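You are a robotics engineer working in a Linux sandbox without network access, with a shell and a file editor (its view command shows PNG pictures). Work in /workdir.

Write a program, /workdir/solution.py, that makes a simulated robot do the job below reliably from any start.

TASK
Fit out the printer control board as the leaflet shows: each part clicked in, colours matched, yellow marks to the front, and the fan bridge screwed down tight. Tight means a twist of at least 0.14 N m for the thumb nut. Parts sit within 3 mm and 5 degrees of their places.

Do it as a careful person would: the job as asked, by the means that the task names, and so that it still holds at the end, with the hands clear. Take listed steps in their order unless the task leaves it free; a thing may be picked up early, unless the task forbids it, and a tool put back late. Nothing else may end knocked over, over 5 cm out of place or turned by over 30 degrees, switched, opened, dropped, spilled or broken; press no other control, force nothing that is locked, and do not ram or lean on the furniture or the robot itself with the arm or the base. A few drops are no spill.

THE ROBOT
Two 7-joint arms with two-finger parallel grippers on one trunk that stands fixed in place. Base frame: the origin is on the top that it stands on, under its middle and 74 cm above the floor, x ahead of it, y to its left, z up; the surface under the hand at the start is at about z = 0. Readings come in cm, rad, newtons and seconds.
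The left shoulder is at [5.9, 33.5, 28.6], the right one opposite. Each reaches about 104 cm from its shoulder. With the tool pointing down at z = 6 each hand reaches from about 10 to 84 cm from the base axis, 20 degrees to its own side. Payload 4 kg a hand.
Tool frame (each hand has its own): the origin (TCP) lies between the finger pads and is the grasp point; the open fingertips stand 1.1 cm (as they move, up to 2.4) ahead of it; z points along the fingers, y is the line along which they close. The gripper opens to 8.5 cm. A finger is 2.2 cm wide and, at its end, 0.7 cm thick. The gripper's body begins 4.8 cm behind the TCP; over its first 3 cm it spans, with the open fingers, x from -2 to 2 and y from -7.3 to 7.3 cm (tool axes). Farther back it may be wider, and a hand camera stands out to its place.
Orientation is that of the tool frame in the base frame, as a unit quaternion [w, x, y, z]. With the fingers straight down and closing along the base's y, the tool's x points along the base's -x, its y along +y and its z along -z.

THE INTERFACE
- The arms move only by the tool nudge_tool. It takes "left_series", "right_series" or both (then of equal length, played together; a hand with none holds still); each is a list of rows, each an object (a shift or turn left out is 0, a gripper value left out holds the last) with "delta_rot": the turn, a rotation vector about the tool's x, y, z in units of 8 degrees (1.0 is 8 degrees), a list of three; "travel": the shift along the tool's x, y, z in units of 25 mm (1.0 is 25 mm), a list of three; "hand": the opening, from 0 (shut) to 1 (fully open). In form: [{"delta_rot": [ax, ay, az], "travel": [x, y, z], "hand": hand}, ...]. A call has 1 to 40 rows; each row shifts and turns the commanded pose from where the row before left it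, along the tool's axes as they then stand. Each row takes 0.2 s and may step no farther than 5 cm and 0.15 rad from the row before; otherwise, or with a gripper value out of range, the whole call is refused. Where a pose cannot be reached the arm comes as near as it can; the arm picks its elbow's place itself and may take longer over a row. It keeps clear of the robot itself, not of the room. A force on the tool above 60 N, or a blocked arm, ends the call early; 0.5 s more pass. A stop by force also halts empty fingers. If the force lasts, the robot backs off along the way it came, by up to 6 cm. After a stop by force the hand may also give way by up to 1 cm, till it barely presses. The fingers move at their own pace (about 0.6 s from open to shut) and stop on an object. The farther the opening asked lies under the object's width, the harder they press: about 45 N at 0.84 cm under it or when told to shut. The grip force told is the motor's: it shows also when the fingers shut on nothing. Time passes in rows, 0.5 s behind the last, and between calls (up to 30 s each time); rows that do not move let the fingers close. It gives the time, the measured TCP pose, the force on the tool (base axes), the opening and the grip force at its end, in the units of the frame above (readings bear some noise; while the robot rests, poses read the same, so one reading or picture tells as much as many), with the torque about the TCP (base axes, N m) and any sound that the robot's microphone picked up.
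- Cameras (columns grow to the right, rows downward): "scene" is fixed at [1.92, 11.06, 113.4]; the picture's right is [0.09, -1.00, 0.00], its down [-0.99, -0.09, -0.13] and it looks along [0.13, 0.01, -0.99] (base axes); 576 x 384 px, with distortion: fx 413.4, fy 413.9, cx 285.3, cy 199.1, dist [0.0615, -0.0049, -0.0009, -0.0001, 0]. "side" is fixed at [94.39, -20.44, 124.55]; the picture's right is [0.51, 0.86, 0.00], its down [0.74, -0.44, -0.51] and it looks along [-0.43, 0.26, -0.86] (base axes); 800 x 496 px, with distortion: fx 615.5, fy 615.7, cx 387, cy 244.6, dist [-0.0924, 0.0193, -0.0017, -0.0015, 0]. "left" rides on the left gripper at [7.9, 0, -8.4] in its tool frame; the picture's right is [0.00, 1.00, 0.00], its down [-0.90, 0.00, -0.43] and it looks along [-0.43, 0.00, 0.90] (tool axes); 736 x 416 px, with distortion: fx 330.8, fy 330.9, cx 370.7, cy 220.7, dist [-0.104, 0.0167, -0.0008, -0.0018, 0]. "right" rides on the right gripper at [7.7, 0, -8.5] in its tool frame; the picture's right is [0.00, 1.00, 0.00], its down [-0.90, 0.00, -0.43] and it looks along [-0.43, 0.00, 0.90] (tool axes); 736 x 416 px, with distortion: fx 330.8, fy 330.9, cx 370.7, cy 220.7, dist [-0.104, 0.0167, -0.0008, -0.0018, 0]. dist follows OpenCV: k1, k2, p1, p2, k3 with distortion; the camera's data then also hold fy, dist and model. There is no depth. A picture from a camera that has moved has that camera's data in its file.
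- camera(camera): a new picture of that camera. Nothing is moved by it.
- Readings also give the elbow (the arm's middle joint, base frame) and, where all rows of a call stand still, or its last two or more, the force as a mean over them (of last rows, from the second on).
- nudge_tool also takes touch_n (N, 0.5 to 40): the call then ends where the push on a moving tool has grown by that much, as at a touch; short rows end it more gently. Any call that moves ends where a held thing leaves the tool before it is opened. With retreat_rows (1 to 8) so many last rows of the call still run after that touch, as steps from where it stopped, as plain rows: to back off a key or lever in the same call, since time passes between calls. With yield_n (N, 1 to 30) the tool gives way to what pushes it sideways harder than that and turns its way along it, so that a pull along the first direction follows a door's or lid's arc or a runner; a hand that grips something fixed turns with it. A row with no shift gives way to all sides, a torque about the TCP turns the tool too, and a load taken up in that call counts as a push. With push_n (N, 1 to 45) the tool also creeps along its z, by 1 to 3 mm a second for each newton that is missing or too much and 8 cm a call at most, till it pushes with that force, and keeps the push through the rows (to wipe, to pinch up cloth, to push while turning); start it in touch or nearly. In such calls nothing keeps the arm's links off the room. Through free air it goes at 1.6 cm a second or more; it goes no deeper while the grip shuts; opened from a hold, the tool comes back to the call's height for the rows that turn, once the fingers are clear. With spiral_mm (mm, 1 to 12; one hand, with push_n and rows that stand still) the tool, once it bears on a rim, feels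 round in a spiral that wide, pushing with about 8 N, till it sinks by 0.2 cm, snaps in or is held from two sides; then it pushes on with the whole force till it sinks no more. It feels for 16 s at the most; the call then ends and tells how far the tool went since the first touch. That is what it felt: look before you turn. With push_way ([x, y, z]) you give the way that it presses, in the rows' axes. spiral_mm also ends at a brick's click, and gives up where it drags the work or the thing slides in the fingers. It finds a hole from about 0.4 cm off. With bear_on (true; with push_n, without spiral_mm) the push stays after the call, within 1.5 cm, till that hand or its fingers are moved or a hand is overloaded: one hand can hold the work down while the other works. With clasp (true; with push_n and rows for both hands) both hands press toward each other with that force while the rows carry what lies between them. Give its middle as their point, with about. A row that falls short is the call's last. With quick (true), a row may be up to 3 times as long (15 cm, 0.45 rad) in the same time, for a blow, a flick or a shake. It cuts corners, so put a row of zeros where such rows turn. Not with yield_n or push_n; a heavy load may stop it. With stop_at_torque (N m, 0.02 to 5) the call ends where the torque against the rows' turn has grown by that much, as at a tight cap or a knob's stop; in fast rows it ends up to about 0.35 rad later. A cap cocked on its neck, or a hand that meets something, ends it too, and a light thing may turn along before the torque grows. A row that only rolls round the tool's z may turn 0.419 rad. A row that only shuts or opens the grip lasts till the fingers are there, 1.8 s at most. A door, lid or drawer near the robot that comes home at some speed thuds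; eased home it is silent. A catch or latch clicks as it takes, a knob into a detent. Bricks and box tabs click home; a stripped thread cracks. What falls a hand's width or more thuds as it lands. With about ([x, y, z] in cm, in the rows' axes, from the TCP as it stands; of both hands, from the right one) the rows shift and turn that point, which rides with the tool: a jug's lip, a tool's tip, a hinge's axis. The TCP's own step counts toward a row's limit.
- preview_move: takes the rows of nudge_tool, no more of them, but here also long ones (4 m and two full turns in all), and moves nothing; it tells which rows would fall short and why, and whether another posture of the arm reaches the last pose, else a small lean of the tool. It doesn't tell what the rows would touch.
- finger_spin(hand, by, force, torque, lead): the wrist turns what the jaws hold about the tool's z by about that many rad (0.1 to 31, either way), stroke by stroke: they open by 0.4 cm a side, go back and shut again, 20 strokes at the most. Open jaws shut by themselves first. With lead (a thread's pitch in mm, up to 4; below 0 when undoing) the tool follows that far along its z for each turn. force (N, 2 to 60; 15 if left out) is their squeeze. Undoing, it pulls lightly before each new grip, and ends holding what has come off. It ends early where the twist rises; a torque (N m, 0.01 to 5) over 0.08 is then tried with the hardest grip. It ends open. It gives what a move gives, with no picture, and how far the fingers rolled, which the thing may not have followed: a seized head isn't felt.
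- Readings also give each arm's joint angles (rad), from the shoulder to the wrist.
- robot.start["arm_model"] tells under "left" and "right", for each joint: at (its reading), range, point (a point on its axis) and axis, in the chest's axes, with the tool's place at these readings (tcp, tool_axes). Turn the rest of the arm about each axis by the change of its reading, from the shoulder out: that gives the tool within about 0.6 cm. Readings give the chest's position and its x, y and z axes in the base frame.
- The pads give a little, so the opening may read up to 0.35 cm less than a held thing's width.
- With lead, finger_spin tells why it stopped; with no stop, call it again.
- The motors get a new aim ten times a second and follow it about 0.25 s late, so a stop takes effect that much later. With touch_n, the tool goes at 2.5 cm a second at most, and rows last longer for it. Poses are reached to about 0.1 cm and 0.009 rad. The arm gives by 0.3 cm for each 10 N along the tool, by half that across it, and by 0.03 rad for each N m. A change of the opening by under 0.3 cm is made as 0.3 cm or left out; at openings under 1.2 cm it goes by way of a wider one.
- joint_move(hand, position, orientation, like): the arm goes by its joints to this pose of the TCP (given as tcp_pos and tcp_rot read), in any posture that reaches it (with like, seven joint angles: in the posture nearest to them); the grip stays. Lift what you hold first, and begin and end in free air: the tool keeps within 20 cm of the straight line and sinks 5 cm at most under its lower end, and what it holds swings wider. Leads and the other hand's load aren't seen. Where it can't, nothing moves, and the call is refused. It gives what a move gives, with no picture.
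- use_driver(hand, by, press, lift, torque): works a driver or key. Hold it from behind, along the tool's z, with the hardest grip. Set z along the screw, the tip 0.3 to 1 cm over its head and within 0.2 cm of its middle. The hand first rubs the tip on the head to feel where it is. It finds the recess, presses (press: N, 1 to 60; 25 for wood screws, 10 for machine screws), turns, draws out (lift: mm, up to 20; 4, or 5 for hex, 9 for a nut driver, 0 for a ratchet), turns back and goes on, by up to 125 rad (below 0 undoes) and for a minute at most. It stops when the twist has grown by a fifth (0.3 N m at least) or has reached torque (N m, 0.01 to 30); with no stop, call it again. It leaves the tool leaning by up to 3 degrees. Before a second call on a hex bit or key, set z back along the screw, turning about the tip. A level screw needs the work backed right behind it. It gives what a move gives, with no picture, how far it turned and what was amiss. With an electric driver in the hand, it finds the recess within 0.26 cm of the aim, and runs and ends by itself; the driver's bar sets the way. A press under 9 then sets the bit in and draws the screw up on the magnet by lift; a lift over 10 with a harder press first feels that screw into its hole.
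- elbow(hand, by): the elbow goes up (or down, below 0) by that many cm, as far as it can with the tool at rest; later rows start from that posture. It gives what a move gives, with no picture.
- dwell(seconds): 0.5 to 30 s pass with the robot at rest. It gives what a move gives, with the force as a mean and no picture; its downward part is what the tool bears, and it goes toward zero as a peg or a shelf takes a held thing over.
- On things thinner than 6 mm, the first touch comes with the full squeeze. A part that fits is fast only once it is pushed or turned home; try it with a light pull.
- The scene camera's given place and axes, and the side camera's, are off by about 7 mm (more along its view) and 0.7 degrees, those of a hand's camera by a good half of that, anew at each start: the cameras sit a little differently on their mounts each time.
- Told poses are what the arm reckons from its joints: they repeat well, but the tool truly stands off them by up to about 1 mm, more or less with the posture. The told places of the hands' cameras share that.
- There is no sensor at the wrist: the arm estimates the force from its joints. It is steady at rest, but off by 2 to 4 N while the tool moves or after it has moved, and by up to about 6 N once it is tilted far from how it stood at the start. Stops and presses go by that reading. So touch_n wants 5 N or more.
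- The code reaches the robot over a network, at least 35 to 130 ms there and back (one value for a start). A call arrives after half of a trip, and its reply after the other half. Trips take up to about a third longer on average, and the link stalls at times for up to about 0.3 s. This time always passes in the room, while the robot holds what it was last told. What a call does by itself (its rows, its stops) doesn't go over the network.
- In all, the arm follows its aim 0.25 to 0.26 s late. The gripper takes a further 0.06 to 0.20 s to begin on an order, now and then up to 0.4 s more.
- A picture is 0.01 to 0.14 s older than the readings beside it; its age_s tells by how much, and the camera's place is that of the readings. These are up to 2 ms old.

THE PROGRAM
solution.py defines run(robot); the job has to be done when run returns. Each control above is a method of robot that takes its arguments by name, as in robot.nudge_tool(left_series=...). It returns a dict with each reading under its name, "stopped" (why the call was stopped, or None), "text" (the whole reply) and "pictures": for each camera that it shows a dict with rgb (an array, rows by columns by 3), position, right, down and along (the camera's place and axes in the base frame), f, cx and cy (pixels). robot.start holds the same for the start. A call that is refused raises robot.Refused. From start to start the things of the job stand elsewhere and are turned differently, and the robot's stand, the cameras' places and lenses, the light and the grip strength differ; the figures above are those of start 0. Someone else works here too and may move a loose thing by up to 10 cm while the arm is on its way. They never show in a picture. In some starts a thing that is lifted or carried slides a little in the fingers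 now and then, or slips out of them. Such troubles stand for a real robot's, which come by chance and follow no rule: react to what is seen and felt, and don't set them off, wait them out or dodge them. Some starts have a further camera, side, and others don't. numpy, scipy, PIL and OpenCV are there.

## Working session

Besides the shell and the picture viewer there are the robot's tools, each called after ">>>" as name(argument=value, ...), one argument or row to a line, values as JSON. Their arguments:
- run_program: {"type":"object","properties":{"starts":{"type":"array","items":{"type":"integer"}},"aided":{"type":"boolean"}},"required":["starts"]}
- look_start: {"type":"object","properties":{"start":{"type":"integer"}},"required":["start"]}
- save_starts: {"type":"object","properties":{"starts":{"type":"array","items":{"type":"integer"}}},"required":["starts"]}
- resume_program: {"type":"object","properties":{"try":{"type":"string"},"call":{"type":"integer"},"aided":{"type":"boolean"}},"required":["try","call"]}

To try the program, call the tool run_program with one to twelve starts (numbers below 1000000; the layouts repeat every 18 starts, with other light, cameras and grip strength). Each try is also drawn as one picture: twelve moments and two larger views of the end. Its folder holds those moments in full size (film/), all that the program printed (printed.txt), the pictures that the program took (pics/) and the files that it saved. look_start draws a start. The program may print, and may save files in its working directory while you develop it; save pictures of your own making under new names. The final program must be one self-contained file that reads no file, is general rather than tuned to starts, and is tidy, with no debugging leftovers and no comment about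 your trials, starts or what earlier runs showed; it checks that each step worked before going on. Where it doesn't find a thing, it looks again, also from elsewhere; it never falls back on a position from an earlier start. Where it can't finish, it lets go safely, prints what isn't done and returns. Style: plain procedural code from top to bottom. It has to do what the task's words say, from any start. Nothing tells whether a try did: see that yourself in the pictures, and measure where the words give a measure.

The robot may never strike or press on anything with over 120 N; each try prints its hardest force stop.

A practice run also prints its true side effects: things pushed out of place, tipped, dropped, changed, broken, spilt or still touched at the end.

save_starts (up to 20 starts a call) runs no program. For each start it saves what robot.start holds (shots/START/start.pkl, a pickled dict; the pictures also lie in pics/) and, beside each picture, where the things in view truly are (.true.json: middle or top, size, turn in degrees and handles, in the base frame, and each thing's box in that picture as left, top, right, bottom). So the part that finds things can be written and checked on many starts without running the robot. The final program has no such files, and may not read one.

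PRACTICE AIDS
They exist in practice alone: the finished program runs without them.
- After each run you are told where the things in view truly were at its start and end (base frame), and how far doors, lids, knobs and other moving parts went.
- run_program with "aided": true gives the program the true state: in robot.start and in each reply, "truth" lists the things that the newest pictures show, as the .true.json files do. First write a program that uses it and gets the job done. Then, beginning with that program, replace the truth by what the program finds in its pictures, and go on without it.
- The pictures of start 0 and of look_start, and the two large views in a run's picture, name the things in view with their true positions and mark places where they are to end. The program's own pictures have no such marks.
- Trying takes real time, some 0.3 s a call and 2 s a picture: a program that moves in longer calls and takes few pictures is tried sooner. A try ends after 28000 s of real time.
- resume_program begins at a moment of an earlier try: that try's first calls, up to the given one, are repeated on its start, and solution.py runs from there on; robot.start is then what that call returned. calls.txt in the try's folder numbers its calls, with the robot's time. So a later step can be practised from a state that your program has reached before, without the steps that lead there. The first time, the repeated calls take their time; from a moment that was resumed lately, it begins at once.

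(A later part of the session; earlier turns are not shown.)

```bash
cd /workdir/dev; cat src/40_arm.py src/41_moves.py src/42_cell.py
```

```text
# ---------------------------------------------------------------- the arms

FULL_GAP = 8.5
ARM_BALLS = [(1, 1, 3, 0.0, 7.0)] + [(1, 1, 3, t, 6.3) for t in (0.12, 0.24, 0.36, 0.48)] + \
    [(2, 1, 3, t, 6.0) for t in (0.6, 0.73, 0.86)] + [(3, 3, 5, 0.0, 7.2)] + \
    [(3, 3, 5, t, 5.6) for t in (0.17, 0.33)] + [(4, 3, 5, t, 4.9) for t in (0.47, 0.6, 0.73, 0.86)] + \
    [(5, 5, 6, 0.0, 5.9), (5, 5, 6, 0.25, 5.2), (5, 5, 6, 0.5, 4.4), (6, 5, 6, 0.75, 4.4)]
UPPER_ARM, WRIST = 7, 15
HAND_BALLS = np.array([(0, 0, -14.8, 4.4), (0, 0, -12, 4.4), (0, 1.9, -8.3, 2.9), (0, -1.9, -8.3, 2.9),
                       (0, 0, -6.2, 2.3), (8.1, 0, -9.6, 2.6), (5.4, 0, -11, 1.5), (-4.1, 0, -9, 2.1),
                       (-4.1, 0, -10.9, 2.1)] + [(5.5, y, -14.8, 2.6) for y in (-3, -1, 1, 3)])


def make_hand(name, start):
    model = start["arm_model"][name]
    chest = pose(np.array(start["chest axes"], float).T, np.array(start["chest position"], float))
    points = carry(chest, np.array(model["point"], float))
    link, first, last, share, radius = (np.array(column) for column in zip(*ARM_BALLS))
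    tool_axes = Rotation.from_matrix(np.array(model["tool_axes"], float).T).as_matrix()
    return Record(name=name, axes=unit(np.array(model["axis"], float)) @ chest[:3, :3].T, points=points,
                  at=np.array(model["at"], float), limits=np.array(model["range"], float).T,
                  home=chest @ pose(tool_axes, np.array(model["tcp"], float)), side=np.sign(points[0, 1]),
                  ball_link=link, ball_radius=radius,
                  ball_home=points[first] + share[:, None] * (points[last] - points[first]),
                  mount=np.zeros(6), gains=[], held=None)


def link_frames(hand, joints):
    rots = turn(hand.axes * (joints - hand.at)[..., None])
    steps = pose(rots, hand.points - (rots @ hand.points[..., None])[..., 0])
    return np.stack(list(itertools.accumulate(np.swapaxes(steps, 0, 1), np.matmul)), 1)


def tool_at(hand, joints):
    return link_frames(hand, np.atleast_2d(joints))[:, 6] @ hand.home


def strain(hand, joints):
    """How near each joint is to an end of its range: 0 when far, -1 or 1 at the lower or upper end."""
    zone = np.array([0.8, 0.5, 0.8, 0.4, 0.8, 0.4, 0.6])
    return np.clip(1 - (hand.limits[1] - joints) / zone, 0, 2) - np.clip(1 - (joints - hand.limits[0]) / zone, 0, 2)


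def solve_arm(hand, targets, seeds, rounds=12, wrap=False):
    """Joint angles near the seeds that put the tool at the targets, and whether they do."""
    joints = np.array(seeds, float)
    for step in range(rounds + 1):
        frames = link_frames(hand, joints)
        tool = frames[:, 6] @ hand.home
        error = np.c_[(targets[:, :3, 3] - tool[:, :3, 3]) / 30,
                      turn_vector(targets[:, :3, :3] @ np.swapaxes(tool[:, :3, :3], 1, 2))]
        size = np.linalg.norm(error, axis=1, keepdims=True)
        if step == rounds:
            return joints, (size[:, 0] < 0.004) & (np.abs(strain(hand, joints)).max(1) < 0.85)
        axes = (frames[..., :3, :3] @ hand.axes[..., None])[..., 0]
        points = (frames[..., :3, :3] @ hand.points[..., None])[..., 0] + frames[..., :3, 3]
        slope = np.concatenate([np.cross(axes, tool[:, None, :3, 3] - points) / 30, axes], 2)
        ease = -0.2 * strain(hand, joints) * (step < rounds - 3)
        want = error * np.minimum(1, 0.8 / (size + 1e-9)) - (ease[:, None] @ slope)[:, 0]
        square = np.swapaxes(slope, 1, 2) @ slope + (1e-4 + 0.03 * np.minimum(size, 1))[..., None] * np.eye(6)
        joints = joints + ease + (slope @ np.linalg.solve(square, want[..., None]))[..., 0]
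        if wrap:
            joints[:, ::2] = (joints[:, ::2] + np.pi) % (2 * np.pi) - np.pi
        joints[:, 1::2] = np.clip(joints[:, 1::2], *hand.limits[:, 1::2])


def postures(hand, targets, kinds=4):
    """Several postures for each target: the target's index and the joint angles of each."""
    if not hasattr(hand, "seeds"):
        random = np.random.default_rng(0)
        seeds = random.uniform([-2.6, -0.5, -1.6, 0.3, -2.2, -1.9, 0], [2.6, 1.5, 1.6, 2.5, 2.2, 1.9, 0], (30000, 7))
        frames = link_frames(hand, seeds)
        hand.seeds = seeds[carry(frames[:, 2], hand.points[3:4])[:, 0, 2] > 45]
        hand.seed_tools = tool_at(hand, hand.seeds)
    keys = [np.c_[t[:, :3, 3] - 31 * t[:, :3, 2], 25 * t[:, :3, 2]] for t in (targets, hand.seed_tools)]
    apart = (keys[1] ** 2).sum(1) - 2 * keys[0] @ keys[1].T + 25 * (hand.seeds[:, [2, 4]] ** 2).sum(1)
    nearest = np.argpartition(apart, kinds - 1, axis=1)[:, :kinds - 1]
    seeds = np.concatenate([np.tile(hand.joints, (len(targets), 1, 1)), hand.seeds[nearest]], 1).reshape(-1, 7)
    index = np.repeat(np.arange(len(targets)), kinds)
    rest = np.swapaxes(tool_at(hand, seeds)[:, :3, :3], 1, 2) @ targets[index, :3, :3]
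    roll = np.arctan2(rest[:, 1, 0] - rest[:, 0, 1], rest[:, 0, 0] + rest[:, 1, 1])
    seeds[:, 6] += roll * np.sign(hand.axes[6] @ hand.home[:3, 2])
    joints, reached = solve_arm(hand, targets[index], seeds, 16, wrap=True)
    return index[reached], joints[reached]


def hand_balls(gap, held=None):
    """Balls (x, y, z, radius) in the tool's frame that cover the hand and what it holds."""
    tip, face = finger_tip(gap), gap / 2
    finger = [(x, face + 0.35, tip - 0.35 - 0.6 * k, 0.35) for x in (-0.75, -0.25, 0.25, 0.75) for k in range(6)]
    finger += [(x, face + y, tip, 0) for x in (-1.1, -0.37, 0.37, 1.1) for y in (0, 0.7)]
    finger += [(x, face + 0.95, tip - 1.0 - 0.7 * k, 0.4) for x in (-0.38, 0.38) for k in range(4)]
    finger += [(x, face + y, tip - z, r) for x in (-0.7, 0.7)
               for y, z, r in ((0.9, 4.5, 1.1), (2.3, 4.9, 1.1), (0.3, 6.5, 1.4))]
    finger += [(0, (face + 2.6) * (1 - t) + 5.6 * t, (tip - 5) * (1 - t) - 6.8 * t, 1.9) for t in (0.35, 0.7, 1)]
    balls = [HAND_BALLS, finger, np.array(finger) * [1, -1, 1, 1]]
    if held is not None:
        thing, in_hand = held
        balls.append(np.c_[carry(in_hand, hull_points(thing)), np.full(len(hull_points(thing)), 0.05)])
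    return np.concatenate(balls)


def hull_points(thing):
    """A few points spread over the thing's edges."""
    if "hull" not in thing.cache:
        solid, place, _ = edge_points(thing, 50 * X, 0.25)
        points = thing.middle[solid] + thing.half[solid] * place
        chosen = list(np.unique((points @ sphere_points(40).T).argmax(0)))
        apart = np.linalg.norm(points[:, None] - points[chosen], axis=2).min(1)
        while apart.max() > 0.5 and len(chosen) < 70:
            chosen.append(apart.argmax())
            apart = np.minimum(apart, np.linalg.norm(points - points[chosen[-1]], axis=1))
        thing.cache["hull"] = points[chosen]
    return thing.cache["hull"]


def load_of(hand):
    return None if hand.held is None else (hand.held.thing, hand.held.in_hand)


def arm_balls(hand, joints, balls):
    """Middles (postures x balls x 3) and radii of the balls that cover the arm, then the hand."""
    frames = link_frames(hand, np.atleast_2d(joints))
    links = frames[:, hand.ball_link]
    middles = (links[..., :3, :3] @ hand.ball_home[..., None])[..., 0] + links[..., :3, 3]
    return (np.concatenate([middles, carry(frames[:, 6] @ hand.home, balls[:, :3])], 1),
            np.r_[hand.ball_radius, balls[:, 3]])


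def room_clearance(things, middles, radii, table=True, limit=4.0):
    """The least distance (up to the limit) from each set of balls to the table and the things."""
    flat, flat_radii = middles.reshape(-1, 3), np.tile(radii, len(middles))
    least = np.minimum(flat[:, 2] - flat_radii, limit) if table else np.full(len(flat), limit)
    x, y, z = np.ascontiguousarray(flat.T)
    for thing, frame in things:
        low, high = bounds(thing)
        centre, half = carry(frame, (low + high) / 2), np.abs(frame[:3, :3]) @ (high - low) / 2
        outside = np.maximum(np.maximum(np.abs(x - centre[0]) - half[0], np.abs(y - centre[1]) - half[1]),
                             np.abs(z - centre[2]) - half[2])
        near = np.flatnonzero(outside - flat_radii < least)
        if len(near):
            apart = distance_to(thing, (flat[near] - frame[:3, 3]) @ frame[:3, :3])
            least[near] = np.minimum(least[near], apart - flat_radii[near])
    return least.reshape(len(middles), len(radii)).min(1)


def ball_clearance(middles, radii, others, other_radii):
    """The least distance between two sets of balls, set by set."""
    a, b = middles.astype(np.float32), others.astype(np.float32)
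    square = (a * a).sum(2)[:, :, None] + (b * b).sum(2)[:, None] - 2 * a @ np.swapaxes(b, 1, 2)
    return (np.sqrt(np.maximum(square, 0)) - (radii[:, None] + other_radii).astype(np.float32)).min((1, 2))


def arm_clearance(hand, joints, balls, things, other_arm=None):
    middles, radii = arm_balls(hand, joints, balls)
    own_foot = hand.points[0] + np.outer([-12, -8, -4, 0, 4, 8], Z)
    other_foot = own_foot * [1, -1, 1]
    least = np.minimum.reduce([
        room_clearance(things, middles[:, 2:], radii[2:]),
        ball_clearance(middles[:, WRIST:], radii[WRIST:], middles[:, :UPPER_ARM], radii[:UPPER_ARM]),
        ball_clearance(middles[:, WRIST:], radii[WRIST:], own_foot[None], np.full(6, 4.9)),
        ball_clearance(middles, radii, other_foot[None], np.linspace(4.9, 9, 6))])
    if other_arm is not None:
        least = np.minimum(least, ball_clearance(middles, radii, *other_arm))
    return least


def arm_shapes(hand):
    """Rods that stand for an arm's links where they hide things from a camera."""
    frames = link_frames(hand, hand.joints[None])[0]
    chain = [carry(frames[k], hand.points[k]) for k in (1, 3, 5)] + [carry(hand.tool, -12 * Z)]
    return [(shape([rod("vague", 0, 0, -4, np.linalg.norm(b - a) + 4, width)]), pose(turn_onto(Z, unit(b - a)), a))
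            for a, b, width in zip(chain, chain[1:], (12, 10.5, 9))]


# ---------------------------------------------------------------- moving

class Slipped(Exception):
    """A held part has left the fingers."""


def note_readings(cell, reply):
    for hand in cell.hands:
        if hand.name + "_tcp_pos" in reply:
            w, x, y, z = reply[hand.name + "_tcp_rot"]
            hand.tool = pose(Rotation.from_quat([x, y, z, w]).as_matrix(), np.array(reply[hand.name + "_tcp_pos"]))
            hand.joints = np.array(reply[hand.name + "_joint angles"], float)
            hand.gap = reply[hand.name + "_finger_gap"]
            hand.force = np.array(reply[hand.name + "_contact_force"], float)
    log_reply(cell, reply)  #DBG
    cell.clicks += any(sound in str(reply.get("heard")) for sound in ("snap", "click"))
    for hand in cell.hands:
        if hand.held is not None and hand.gap < 0.12:
            forget(hand.held, hand.tool[:3, 3] * [1, 1, 0])
            hand.held = None
            raise Slipped
    return reply


def forget(part, last_place):
    part.frame, part.last_place, part.failed_grips = None, last_place, []


def rows_through(start, poses, step=4.8, sweep=0.145):
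    """Rows that lead the tool from a pose through others, in steps no longer than given."""
    rows = []
    for end in poses:
        change = inverse(start) @ end
        vector = turn_vector(change[:3, :3])
        count = int(np.ceil(max(np.linalg.norm(change[:3, 3]) / step, np.linalg.norm(vector) / sweep, 1e-6)))
        for k in range(count):
            rows.append({"travel": (change[:3, 3] @ turn(vector * k / count) / count / 2.5).tolist(),
                         "delta_rot": (vector / count / (8 * DEG)).tolist()})
        start = end
    return rows


def play(cell, hand, rows, **options):
    """Send rows to one arm, 40 at a time, till they are done or a call is stopped."""
    for first in range(0, len(rows), 40):
        reply = note_readings(cell, cell.robot.nudge_tool(**{hand.name + "_series": rows[first:first + 40]}, **options))
        if reply["stopped"]:
            if hand.held is not None:
                note_readings(cell, cell.robot.dwell(seconds=0.6))
            break
    return reply


def slide(cell, hand, *poses, step=2.5, **options):
    """Move the tool along straight lines through the poses and let it come to rest."""
    return play(cell, hand, rows_through(hand.tool, poses, step) + [{}, {}], **options)


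def settle(cell, hand, target):
    """Take out what is left between the tool and its target after a move."""
    for _ in range(2):
        if not is_near(hand.tool, target, 0.07, 0.006):
            slide(cell, hand, target)


def set_gap(cell, hand, gap):
    return play(cell, hand, [{"hand": float(np.clip(gap / FULL_GAP, 0, 1))}])


def other_of(cell, hand):
    return cell.hands[hand is cell.hands[0]]


def arm_now(hand):
    return arm_balls(hand, hand.joints, hand_balls(hand.gap, load_of(hand)))


def known_things(cell, without=None):
    """The furniture and every part that is not in a hand, as (thing, pose) pairs."""
    return list(cell.furniture.values()) + [(p.thing, p.frame) for p in cell.parts if p.frame is not None
                                            and p is not without and all(h.held is not p for h in cell.hands)]


def obstacles(cell, without=None):
    return [(t, f) for t, f in known_things(cell, without) if bounds(t)[1][2] > 0.1] + cell.clutter


def fill_path(waypoints, step=0.05):
    pieces = [np.linspace(a, b, int(np.abs(b - a).max() / step) + 2)[1:] for a, b in zip(waypoints, waypoints[1:])]
    return np.concatenate([[waypoints[0]]] + pieces)


def path_is_clear(hand, path, balls, things, other_arm, at_ends, margin):
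    """Whether a path keeps its distance, which may shrink only close to its ends."""
    moved = np.r_[0, np.cumsum(np.abs(np.diff(path, axis=0)).max(1))] * 2 * margin
    needed = np.minimum(margin, np.minimum(at_ends[0] + moved, at_ends[1] + moved[-1] - moved) - 0.3)
    return all((arm_clearance(hand, path[2::every], balls, things, other_arm) >= needed[2::every]).all()
               for every in (6, 1) if len(path) > 2)


def way_out(hand, joints, balls, things, other_arm):
    """Postures that lead step by step from a tight one to where there is more room."""
    steps = [joints]
    for length in (2, 3, 5, 7):
        tools = pose(at=length * sphere_points(30)) @ tool_at(hand, steps[-1])
        moved, reached = solve_arm(hand, tools, np.tile(steps[-1], (len(tools), 1)), 7)
        room = arm_clearance(hand, moved, balls, things, other_arm) + 0.1 * tools[:, 2, 3]
        if reached.any():
            steps.append(moved[reached][room[reached].argmax()])
    return steps[1:]


def overhang(cell, hand, joints):
    """A charge for postures that reach out past the table's edges, where the room is not known."""
    middles, radii = arm_balls(hand, joints, np.array([(0, 0, -3, 7.0)]))
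    return (np.maximum(radii - within_table(cell.table, middles) - 8, 0).max(1) / 5) ** 2


def route_cost(cell, hand, route):
    return np.linalg.norm(np.diff(route, axis=0), axis=1).sum() + 0.3 * overhang(cell, hand, fill_path(route, 0.3)).max()


def plan_path(cell, hand, goal, balls, things, other_arm):
    """Waypoints in joint space from the present posture to the goal, or None."""
    ends = np.array([hand.joints, goal])
    tools, at_ends = tool_at(hand, ends), arm_clearance(hand, ends, balls, things, other_arm)
    if at_ends[1] < 0:
        return None
    stages, random = [[[], []]], np.random.default_rng(1)
    for back, up in ((0, 6), (5, 5), (4, 14), (6, 26)):
        raised = pose(at=up * Z) @ tools @ shift(z=-back)
        joints, reached = solve_arm(hand, raised, ends)
        stages.append([[joints[k]] if reached[k] else stages[-1][k] for k in (0, 1)])
    for margin in (2.0, 1.0):
        routes = [a[0] + b[1] for a, b in itertools.product(stages, stages)]
        for _ in range(40):
            stage = stages[random.integers(len(stages))]
            middle = ends.mean(0) * [1, 0.5, 1, 0.8, 1, 1, 1] + random.normal(0, 0.45, 7)
            routes.append(stage[0] + [np.clip(middle, hand.limits[0] + 0.2, hand.limits[1] - 0.2)] + stage[1])
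        routes = {np.array(route).tobytes(): np.array([ends[0]] + route + [goal]) for route in routes}
        for route in sorted(routes.values(), key=lambda r: route_cost(cell, hand, r)):
            if path_is_clear(hand, fill_path(route), balls, things, other_arm, at_ends, margin):
                return route
        out, into = (way_out(hand, end, balls, things, other_arm) for end in ends)
        stages = [[out, into[::-1]]] + [[out, stage[1]] for stage in stages[:2]] + [[s[0], into[::-1]] for s in stages[:2]]
    return None


def thin_out(tools):
    """The fewest of the poses that can follow each other as single rows."""
    kept = [0]
    for k in range(2, len(tools)):
        change = inverse(tools[kept[-1]]) @ tools[k]
        if np.linalg.norm(change[:3, 3]) > 4.8 or angle_between(change[:3, :3], np.eye(3)) > 0.145:
            kept.append(k - 1)
    return tools[kept[1:] + [len(tools) - 1]]


def rows_fall_short(cell, hand, poses):
    poses = np.asarray(poses)[np.unique(np.linspace(0, len(poses) - 1, 40).round().astype(int))]
    reply = cell.robot.preview_move(**{hand.name + "_series": rows_through(hand.tool, poses, 400, 3)})
    if "short" in reply["text"]: log("preview", reply["text"][:260])  #DBG
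    return "short" in reply["text"]


def follow(cell, hand, route, target, onward=()):
    """Drive along a route in joint space to the target: by rows where they get there, else by joints."""
    start, tools = hand.tool, thin_out(tool_at(hand, fill_path(route, 0.01)))
    tools[-1] = target
    if not rows_fall_short(cell, hand, list(tools) + list(onward)):
        reply = slide(cell, hand, *tools, step=4.9)
    else:
        for joints in fill_path(route, 1.2)[1:]:
            tool = tool_at(hand, joints)[0]
            x, y, z, w = Rotation.from_matrix(tool[:3, :3]).as_quat()
            try:
                reply = note_readings(cell, cell.robot.joint_move(
                    hand=hand.name, position=tool[:3, 3].tolist(), orientation=[w, x, y, z], like=joints.tolist()))
            except cell.robot.Refused as refusal:
                log("joint_move refused", refusal)  #DBG
                return False
            if reply["stopped"]:
                break
    if reply["stopped"] and hand.held is None:
        shy_away(cell, hand, np.concatenate([[start], tools]))
    return not reply["stopped"] and is_near(hand.tool, target, 0.6, 0.05)


def shy_away(cell, hand, tools):
    """After meeting something unknown on the way: go back a bit, and keep away from there from now on."""
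    stop = np.linalg.norm(tools[:, :3, 3] - hand.tool[:3, 3], axis=1).argmin()
    ahead = carry(tools[min(stop + 1, len(tools) - 1)], -5 * Z)
    cell.clutter.append((shape([rod("vague", *ahead[:2], 0, ahead[2], 8)]), pose()))
    slide(cell, hand, *tools[max(stop - 4, 0):max(stop, 1)][::-1])


def is_near(a, b, distance, angle):
    return np.linalg.norm(a[:3, 3] - b[:3, 3]) < distance and angle_between(a[:3, :3], b[:3, :3]) < angle


def effort(cell, hand, joints):
    """Roughly the seconds that it takes to get into postures, plus charges for strained joints and for overhang."""
    away = np.abs(joints - hand.joints) * [2.2, 2.2, 2.0, 1.8, 1.6, 1.4, 1.3]
    return np.linalg.norm(away, axis=-1) + 3 * (strain(hand, joints) ** 2).sum(-1) + overhang(cell, hand, joints)


def make_way(cell, hand, sweep):
    """Move an idle arm as clear as may be of the balls that the other arm will sweep through; whether it can move."""
    balls, things = hand_balls(hand.gap, load_of(hand)), obstacles(cell)
    here = hand.tool[:3, 3]
    places = [here + [x, hand.side * y, z] for x in (-10, 0, 10) for y in (0, 12, 25) for z in (6, 16)]
    places += [(x, hand.side * y, 30) for x, y in ((40, 25), (40, 45), (30, 65), (10, 75), (-15, 70))]
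    rolls = [turn(a * Z) @ DOWN for a in np.arange(4) * np.pi / 2] + [hand.tool[:3, :3]]
    targets = np.array([pose(rot, np.array(place, float)) for place in places for rot in rolls])
    index, joints = postures(hand, targets, 2)
    middles, radii = arm_balls(hand, joints, balls)
    movable = (radii > 2) & (np.arange(len(radii)) > 2)
    apart = ball_clearance(middles[:, movable], radii[movable], *sweep)
    costs = effort(cell, hand, joints) + 5 * np.maximum(6 - apart, 0)
    free = (k for k in np.argsort(costs) if arm_clearance(hand, joints[k], balls, things)[0] > 3.5)
    for k in itertools.islice(free, 5):
        route = plan_path(cell, hand, joints[k], balls, things, arm_now(other_of(cell, hand)))
        if route is not None and follow(cell, hand, route, targets[index[k]]):
            return True
    return False


def way_home(hand):
    """Balls that cover about the space through which an arm gets back to its own side."""
    middles, radii = arm_balls(hand, hand.joints, HAND_BALLS)
    return np.concatenate([middles + hand.side * y * Y for y in range(0, 50, 10)], 1), np.tile(radii, 5)


def go(cell, hand, joints, target, onward=(), may_shoo=True):
    """Bring the tool to the target in the given posture; the other arm makes way if it has to."""
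    other = other_of(cell, hand)
    balls, things = hand_balls(hand.gap, load_of(hand)), obstacles(cell)
    route = plan_path(cell, hand, joints, balls, things, None if may_shoo else arm_now(other))
    if route is None:
        log("      no route", hand.name, may_shoo, arm_clearance(hand, np.array([hand.joints, joints]), balls, things))  #DBG
        return False
    if may_shoo:
        beyond = solve_arm(hand, np.array(onward), np.tile(joints, (len(onward), 1)))[0] if len(onward) else []
        middles, radii = arm_balls(hand, fill_path(list(route) + list(beyond), 0.12), balls)
        sweep = middles[:, radii > 1].reshape(1, -1, 3), np.tile(radii[radii > 1] + 2.0, len(middles))
        if ball_clearance(*arm_now(other), *sweep)[0] < 2:
            if not make_way(cell, other, sweep) and make_way(cell, hand, way_home(other)):
                make_way(cell, other, sweep)
            route = plan_path(cell, hand, joints, balls, things, arm_now(other))
            if route is None: log("      no route after making way", hand.name)  #DBG
    return route is not None and follow(cell, hand, route, target, onward)


def go_near(cell, hand, target, may_shoo=True):
    """Go to a target close by without changing the kind of posture."""
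    joints, reached = solve_arm(hand, target[None], hand.joints[None])
    return reached[0] and go(cell, hand, joints[0], target, may_shoo=may_shoo)


def reaches(hand, poses, things, balls, least=0.0):
    """Postures for runs of tool poses (runs x poses) that go through without the arm touching anything.

    Gives the index of the run and the posture at its first pose for each."""
    if not len(poses):
        return np.zeros(0, int), np.zeros((0, 7))
    index, joints = postures(hand, poses[:, 0])
    good, onward = np.ones(len(index), bool), joints
    for k in range(poses.shape[1] if len(index) else 0):
        if k:
            onward, reached = solve_arm(hand, poses[index, k], onward, 7)
            good &= reached
        good &= arm_clearance(hand, onward, balls, things) > least
    return index[good], joints[good]


def go_to_best(cell, options, may_shoo=True):
    """Go to the cheapest of (hand, targets, costs) options that is in reach. Gives the hand and target."""
    choices, things = [], obstacles(cell)
    for hand, targets, costs in options:
        index, joints = postures(hand, targets)
        if len(index):
            clear = arm_clearance(hand, joints, hand_balls(hand.gap, load_of(hand)), things) > 1.0
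            totals = np.broadcast_to(costs, len(targets))[index] + effort(cell, hand, joints)
            choices += [(totals[k], hand, joints[k], targets[index[k]]) for k in np.flatnonzero(clear)]
    for _, hand, joints, target in sorted(choices, key=lambda c: c[0])[:8]:
        if go(cell, hand, joints, target, may_shoo=may_shoo):
            return hand, target
        if len(obstacles(cell)) != len(things):
            break
    return None, None


def make_parts():
    """The parts in the leaflet's order, each with its place on the board and the turns that leave it the same."""
    same = np.eye(4)[None]
    either_way = pose(yaws(2))
    rows = [(colour + " stepper driver", driver_shape(colour), (x, 3.8, SOCKET_TOP), same)
            for colour, x in DRIVER_PLACES.items()]
    rows += [("relay", relay_shape(), (3.0, -0.8, SOCKET_TOP), same),
             ("processor module", processor_shape(), (-1.4, -2.2, SOCKET_TOP), same),
             ("red fuse", fuse_shape("red"), (-7.2, -0.8, SOCKET_TOP), either_way),
             ("blue fuse", fuse_shape("blue"), (-7.2, -4.4, SOCKET_TOP), either_way),
             ("orange terminal block", terminal_shape("orange", 1.51), (7.8, -4.8, 1.0), same),
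             ("green terminal block", terminal_shape("green", 2.03), (3.4, -4.8, 1.0), same)]
    spacer, nut, any_way = spacer_shape(), nut_shape(), pose(yaws(8))
    either_end = np.r_[any_way, any_way @ pose(turn(np.pi * X), 3.4 * Z)]
    rows += [(name + " spacer", spacer, (x, 3.8, 0), either_end) for name, x in (("left", -9.2), ("right", 9.2))]
    rows += [("fan bridge", bridge_shape(), (0, 3.8, 3.4), either_way)]
    rows += [(name + " thumb nut", nut, (x, 3.8, 3.8), any_way) for name, x in (("left", -9.2), ("right", 9.2))]
    return [Record(name=name, thing=thing, place=shift(*place), turns=turns, frame=None, fitted=False,
                   last_place=None, ruled_out=[], failed_grips=[], misses=0, tries=0, set_downs=0)
            for name, thing, place, turns in rows]


def make_cell(robot):
    """All that is known about the robot and the table. Until it has been seen, the table counts as piled high."""
    hands = [make_hand(name, robot.start) for name in ("left", "right")]
    trunk = [rod("vague", 0, 0, 0, 5, 10), box("vague", -2, 0, 5, 11, 19, 6.4)]
    for hand in hands:
        trunk += [rod("vague", *hand.points[0, :2], 0, 18, 9.4),
                  box("vague", hand.points[0, 0] - 4, hand.points[0, 1], 0, 10, 4, 6)]
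    unseen = shape([box("vague", 58, 0, 0, 26.5, 70, 200), box("vague", 0, 80, 0, 26.5, 50, 56),
                    box("vague", 0, 0, 0, 7, 50, 200)])
    mast = shape([box("vague", 0, 0, 0, 130, 6.5, 4)]), pose(turn(-12.3 * DEG * Y), (0, 0, 9))
    cell = Record(robot=robot, hands=hands, parts=make_parts(), furniture={"trunk": (shape(trunk), pose()), "mast": mast},
                  clutter=[(unseen, pose())], table=(np.full(2, 100.0), pose()), clicks=0, setbacks=0,
                  random=np.random.default_rng(0))
    note_readings(cell, robot.start)
    for hand in hands:
        hand.camera = inverse(hand.tool) @ make_view(robot.start["pictures"][hand.name], hand.mount).told
    return cell
```

```bash
cd /workdir/dev; cat src/34_locate.py src/50_look.py
```

```text
def middle_of(thing):
    return np.mean(bounds(thing), 0)


def turn_onto(a, b):
    """The least turn that takes one direction onto another."""
    axis = np.cross(a, b)
    if np.linalg.norm(axis) < 1e-6:
        axis = 1e-9 * np.cross(a, np.eye(3)[np.abs(a).argmin()])
    return turn(unit(axis) * np.arccos(np.clip(a @ b, -1, 1)))


def resting_ways(thing):
    """The directions in the thing's frame that may point down when it rests on a level top."""
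    if "ways" not in thing.cache:
        hull = ConvexHull(corners_of(thing))
        ways = []
        for normal in hull.equations[:, :3]:
            face = hull.simplices[hull.equations[:, :3] @ normal > 0.9999]
            plane = turn_onto(normal, Z)[:2].T
            outline = cv2.convexHull((hull.points[face.ravel()] @ plane).astype(np.float32))
            if cv2.pointPolygonTest(outline, tuple(middle_of(thing) @ plane), True) > 0.02 and \
                    all(normal @ way < 0.999 for way in ways):
                ways.append(normal)
        thing.cache["ways"] = np.array(ways)
    return thing.cache["ways"]


def corners_of(thing):
    square = np.array(list(itertools.product((-1, 1), repeat=3)))
    circle = np.array([(np.cos(a), np.sin(a), z) for a in np.arange(24) * np.pi / 12 for z in (-1, 1)])
    return np.concatenate([middle + half * (circle if is_round else square)
                           for middle, half, is_round in zip(thing.middle, thing.half, thing.round)
                           if half[2] > 0.03])


def distinct(thing, frames, count):
    """The first few of the poses that differ from each other."""
    kept = []
    for frame in frames:
        if len(kept) < count and not any(is_like(thing, frame, other, 0.5, 0.45) for other in kept):
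            kept.append(frame)
    return kept


def is_like(thing, a, b, distance, angle):
    """Whether two poses put a thing in the same place, a ring's turn about its axis aside."""
    along = abs(a[:3, 2] @ b[:3, 2]) if is_reversible(thing) else a[:3, 2] @ b[:3, 2]
    apart = np.arccos(np.clip(along, -1, 1)) if is_ring(thing) else angle_between(a[:3, :3], b[:3, :3])
    return apart < angle and np.linalg.norm(carry(a, middle_of(thing)) - carry(b, middle_of(thing))) < distance


def search_part(thing, views, centre, slack, known):
    """A few likely poses of a small thing near a point, by its colours alone, with their scores."""
    middle = middle_of(thing)
    radius = np.linalg.norm(bounds(thing)[1] - middle)
    closeups = [evidence(view, centre, radius + 1.5 * slack + 0.5, known) for view in views]
    corners = corners_of(thing).astype(np.float32)

    def score(frames):
        sunk = np.maximum(-(frames[:, 2, :3].astype(np.float32) @ corners.T).min(1) - frames[:, 2, 3] - 0.1, 0)
        return region_score(thing, frames, closeups)[0] - 10 * sunk ** 2 * len(views)

    downs = np.array([-Z, Z, X, unit(X - Z)]) if is_ring(thing) else np.r_[np.eye(3), -np.eye(3)]
    rots = (yaws(14)[:, None] @ np.array([turn_onto(down, -Z) for down in downs])).reshape(-1, 3, 3)
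    frames, values = climb(score, pose(rots, centre - rots @ middle), middle,
                           [0.6 * slack, 0.6 * slack, 0.4, 0.3, 0.3, 0.3], 8, 9, 10)
    return distinct(thing, frames[values > values[0] - 0.2 * abs(values[0]) - 0.1], 3), closeups


def settled(thing, frame, known):
    """The pose close by in which the thing rests on the level top under it, or None."""
    ways, middle = resting_ways(thing) @ frame[:3, :3].T, middle_of(thing)
    rot = turn_onto(ways[ways[:, 2].argmin()], -Z) @ frame[:3, :3]
    level = pose(rot, carry(frame, middle) - rot @ middle)
    above = carry(frame, middle) + 0.5 * Z
    top = above[2] - paint_along(TABLE, pose(), above, -Z[None], known)[0][0]
    drop = carry(level, corners_of(thing))[:, 2].min() - top
    return shift(z=-drop) @ level if abs(drop) < 0.6 else None


def judge(thing, frame, matches, closeups):
    """How well a pose fits: its colours, for each unit of the area that the thing usually shows, and its edges."""
    usual = surface_of(thing)[2].sum(1).mean() * sum(c.weight * c.share for c in closeups)
    colours, edges = region_score(thing, frame[None], closeups)[0][0] / (usual + 1e-6), edge_agreement(matches, frame)
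    return Record(frame=frame, matches=matches, colours=colours, edges=edges, value=colours + 1.5 * edges,
                  amount=colours * surface_of(thing)[2].sum(1).mean())


def edge_step(thing):
    return np.linalg.norm(np.subtract(*bounds(thing))) / 45 + 0.04


def room_around(thing, frame, known, table):
    points = carry(frame, hull_points(thing))
    return room_clearance(known, points[None], np.zeros(len(points)), table)[0]


def polish(thing, frame, views, closeups, known):
    """The better of the free and the resting fit from a pose; a thing only stays askew where it leans on another."""
    step = edge_step(thing)
    free = judge(thing, *fit_edges(thing, frame, views, (4, 2, 2), step, known=known), closeups)
    level = settled(thing, free.frame, known)
    if level is None:
        return free
    resting = judge(thing, *fit_edges(thing, level, views, (4, 2, 2), step, FLAT * 0.5 + 1e-5, np.eye(3), known), closeups)
    resting.value += 0.2 if room_around(thing, free.frame, known, False) < 0.3 else 0.8
    return max(free, resting, key=lambda fit: fit.value)


def half_turned(frame):
    return frame @ pose(turn(np.pi * Z))


def look_alikes(thing, frame):
    """The poses that are most easily taken for the given one: it is turned over about the middle of its body."""
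    if is_ring(thing):
        return [frame @ pose(turn(np.pi * X), 2 * middle_of(thing))]
    body = thing.paint == thing.paint[0]
    centre = ((thing.middle - thing.half)[body].min(0) + (thing.middle + thing.half)[body].max(0)) / 2
    return [frame @ pose(rot, centre - rot @ centre) for rot in turn(np.pi * np.eye(3))]


def locate_part(thing, views, centre, slack, known, earlier):
    """The best fit of a small thing near a point, where it had an earlier pose."""
    guesses, closeups = search_part(thing, views, centre, slack, known)
    fits = [polish(thing, guess, views, closeups, known) for guess in guesses + [earlier]]
    best = max(fits, key=lambda fit: fit.value)
    fits += [polish(thing, guess, views, closeups, known) for guess in look_alikes(thing, best.frame)]
    return max(fits, key=lambda fit: fit.value)


# ---------------------------------------------------------------- looking

SURVEY = [(38, 16), (13, 16), (16, 52), (46, 50), (36, 36)]
SECOND_SURVEY = [(26, 2), (4, 14), (6, 48), (28, 58), (54, 32), (24, 26)]


def take_view(cell, hand):
    view = make_view(note_readings(cell, cell.robot.camera(camera=hand.name))["pictures"][hand.name], hand.mount)
    usual = np.median(hand.gains, 0) if hand.gains else table_gain(view.image, np.ones(3) / 255, 0.2)
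    view.gain, other = table_gain(view.image, usual, 0.09), other_of(cell, hand)
    hand.gains.append(view.gain)
    view.tool = hand.tool = view.told @ inverse(hand.camera)
    view.hand = hand.name
    view.hiders = [(finger_shape(h.gap), h.tool) for h in (hand, other)] + arm_shapes(hand)[:2] + arm_shapes(other)
    view.gap = hand.gap; view.tag = getattr(cell, "tag", None); dump("view", dict(packview(view), truth=getattr(cell, "truth", None)))  #DBG
    return view


def aim_camera(hand, point, distance, rots):
    """Tool poses with the given orientations that put a point on the camera's axis."""
    return pose(rots, point - (rots @ (hand.camera[:3, 3] + distance * hand.camera[:3, 2])))


def leaning(rolls, leans):
    """Orientations of a tool that points down, turned about the vertical and leaning about its own y."""
    return np.array([turn(roll * Z) @ DOWN @ turn(lean * Y) for roll in rolls for lean in leans])


def survey(cell, spots):
    """Pictures from high above the spots, each hand on its own side."""
    views = []
    cell.tag = "survey"  #DBG
    for hand in cell.hands:
        for x, y in spots:
            targets = aim_camera(hand, np.array([x, hand.side * y, 0.0]), 42, leaning([0, np.pi], [25 * DEG]))
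            go_to_best(cell, [(hand, targets, 0)])
            views.append(take_view(cell, hand))
    return views


def map_of(cell, views, margin=-1.0):
    return table_map(views, known_things(cell)) * (within_table(cell.table, GRID) > margin)[..., None]


def inspect_board(cell, board):
    """Close pictures of the board from three sides with each hand."""
    views = []
    cell.tag = "board"  #DBG
    for hand in cell.hands:
        for roll, lean in ((0, 0), (90, 15), (-90, -5)):
            rolls = np.arctan2(board[1, 1], board[0, 1]) + roll * DEG + np.array([0, 0.3, -0.3])
            if go_to_best(cell, [(hand, aim_camera(hand, board[:3, 3], 21, leaning(rolls, [lean * DEG])), [0, 1, 1])])[0]:
                views.append(take_view(cell, hand))
    return views


def find_furniture(cell, views):
    """Add the leaflet, the parts holder, the fan bridge and its rest to what is known."""
    foot, agreement = find_leaflet(views, map_of(cell, views, 0.0), cell.board)
    cell.furniture.update(leaflet=(LEAFLET, foot @ LEAFLET_LEAN), foot=(LEAFLET_FOOT, foot), edge=beyond_table(cell.table))
    evidence_map = map_of(cell, views, 0.0)
    log("leaflet", agreement, foot[:3, 3])  #DBG
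    off_leaflet = distance_to(LEAFLET_FOOT, carry(inverse(foot), GRID.reshape(-1, 3))).reshape(GRID.shape[:2]) > 3
    frames = stamp(layer(evidence_map, "white") * off_leaflet, HOLDER, "white", HALF_TURN, 3)
    frame, agreement = best_level_fit(HOLDER, frames + [half_turned(f) for f in frames], views, known_things(cell))
    if agreement > 0.3:
        cell.furniture["holder"] = HOLDER, frame
    log("holder", agreement, frame[:3, 3])  #DBG
    bridge = part_named(cell, "fan bridge")
    fit = locate_bridge(bridge.thing, views, evidence_map, known_things(cell))
    if fit and fit.colours > 1:
        bridge.frame = fit.frame
        frame = find_rest(views, evidence_map, fit.frame, known_things(cell))
        if frame is not None:
            cell.furniture["rest"] = REST, frame
        log("bridge", fit.colours, fit.edges, fit.frame[:3, 3])  #DBG


def part_named(cell, name):
    return next(part for part in cell.parts if part.name == name)


def find_missing(cell, views):
    """Look in the views for every part whose place is not known."""
    evidence_map, bridge = map_of(cell, views), part_named(cell, "fan bridge")
    if bridge.frame is None:
        fit = locate_bridge(bridge.thing, views, evidence_map, known_things(cell))
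        bridge.frame = fit.frame if fit and fit.colours > 1 else None
    find_parts([p for p in cell.parts if p.frame is None and p is not bridge], views, evidence_map, known_things(cell))


def note_clutter(cell, views):
    cell.clutter = find_clutter(views, map_of(cell, views, 2.0), known_things(cell))
    log("clutter", [np.r_[bounds(t)[0][:2], bounds(t)[1]].round().astype(int).tolist() for t, _ in cell.clutter])  #DBG


def study_table(cell):
    """Find the board and all else on the table, and set the cameras right. False if there is no board."""
    views = []
    for spots in (SURVEY, SECOND_SURVEY):
        views += survey(cell, spots)
        evidence_map = table_map(views, known_things(cell))
        cell.table = table_outline(evidence_map)
        board = find_board(views, evidence_map * (within_table(cell.table, GRID) > 0)[..., None])
        if board is not None:
            break
    else:
        return False
    cell.furniture["board"] = BOARD, board
    note_clutter(cell, views)
    foot = find_leaflet(views, evidence_map, board)[0]
    cell.clutter += [(LEAFLET, foot @ shift(y=-2) @ LEAFLET_LEAN), (LEAFLET_FOOT, foot)]
    cell.board = calibrate(cell.hands, views + inspect_board(cell, board), board)
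    cell.furniture["board"] = BOARD, cell.board
    find_furniture(cell, views)
    find_missing(cell, views)
    if any(part.frame is None for part in cell.parts):
        views += survey(cell, SECOND_SURVEY)
        find_missing(cell, views)
    note_clutter(cell, views)
    return True


def look_at(cell, point, distances):
    """Two close views of a point, taken side by side, and the hand that took them.

    The more setbacks there have been, the more it varies from where it looks."""
    options, things = [], obstacles(cell)
    for hand in cell.hands:
        balls = hand_balls(hand.gap)
        for distance, charge in zip(distances, (0, 4, 8)):
            targets = aim_camera(hand, point, distance, leaning(np.arange(8) * np.pi / 4, np.array([0, 15, -15]) * DEG))
            free = np.minimum(*(room_clearance(things, carry(targets @ shift(y=y), balls[:, :3]), balls[:, 3])
                                for y in (-5.5, 5.5))) > 1.5
            if free.any():
                costs = charge + (hand.side * point[1] < -5) * 3 + cell.random.uniform(0, cell.setbacks, free.sum())
                options.append((hand, targets[free] @ shift(y=-5.5), costs))
    hand, target = go_to_best(cell, options)
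    if hand is None:
        return None, []
    views = [take_view(cell, hand)]
    for step in (shift(y=11), shift(y=-7, z=-3), shift(x=6, z=-3)):
        if len(views) == 1 and go_near(cell, hand, target @ step):
            views.append(take_view(cell, hand))
    return hand, views


def search_for(cell, part):
    """Look for a part that is not where it was: around that place first, then all over the table."""
    log("   search", part.name, part.last_place)  #DBG
    views = []
    if part.last_place is not None:
        views += look_at(cell, part.last_place, (28, 35, 42))[1]
    if views and is_nut(part):
        loose = shift(z=THREAD) @ seats(cell, part)[0]
        fit = locate_part(part.thing, views, carry(loose, middle_of(part.thing)), 0.5, known_things(cell), loose)
        log("   on stud?", fit.colours, fit.edges, (fit.frame - loose)[:3, 3])  #DBG
        if is_convincing(fit):
            part.frame = fit.frame
            return
    for spots in ([], SURVEY, SECOND_SURVEY):
        views += survey(cell, spots)
        if views:
            find_missing(cell, views)
        if part.frame is not None:
            return
```

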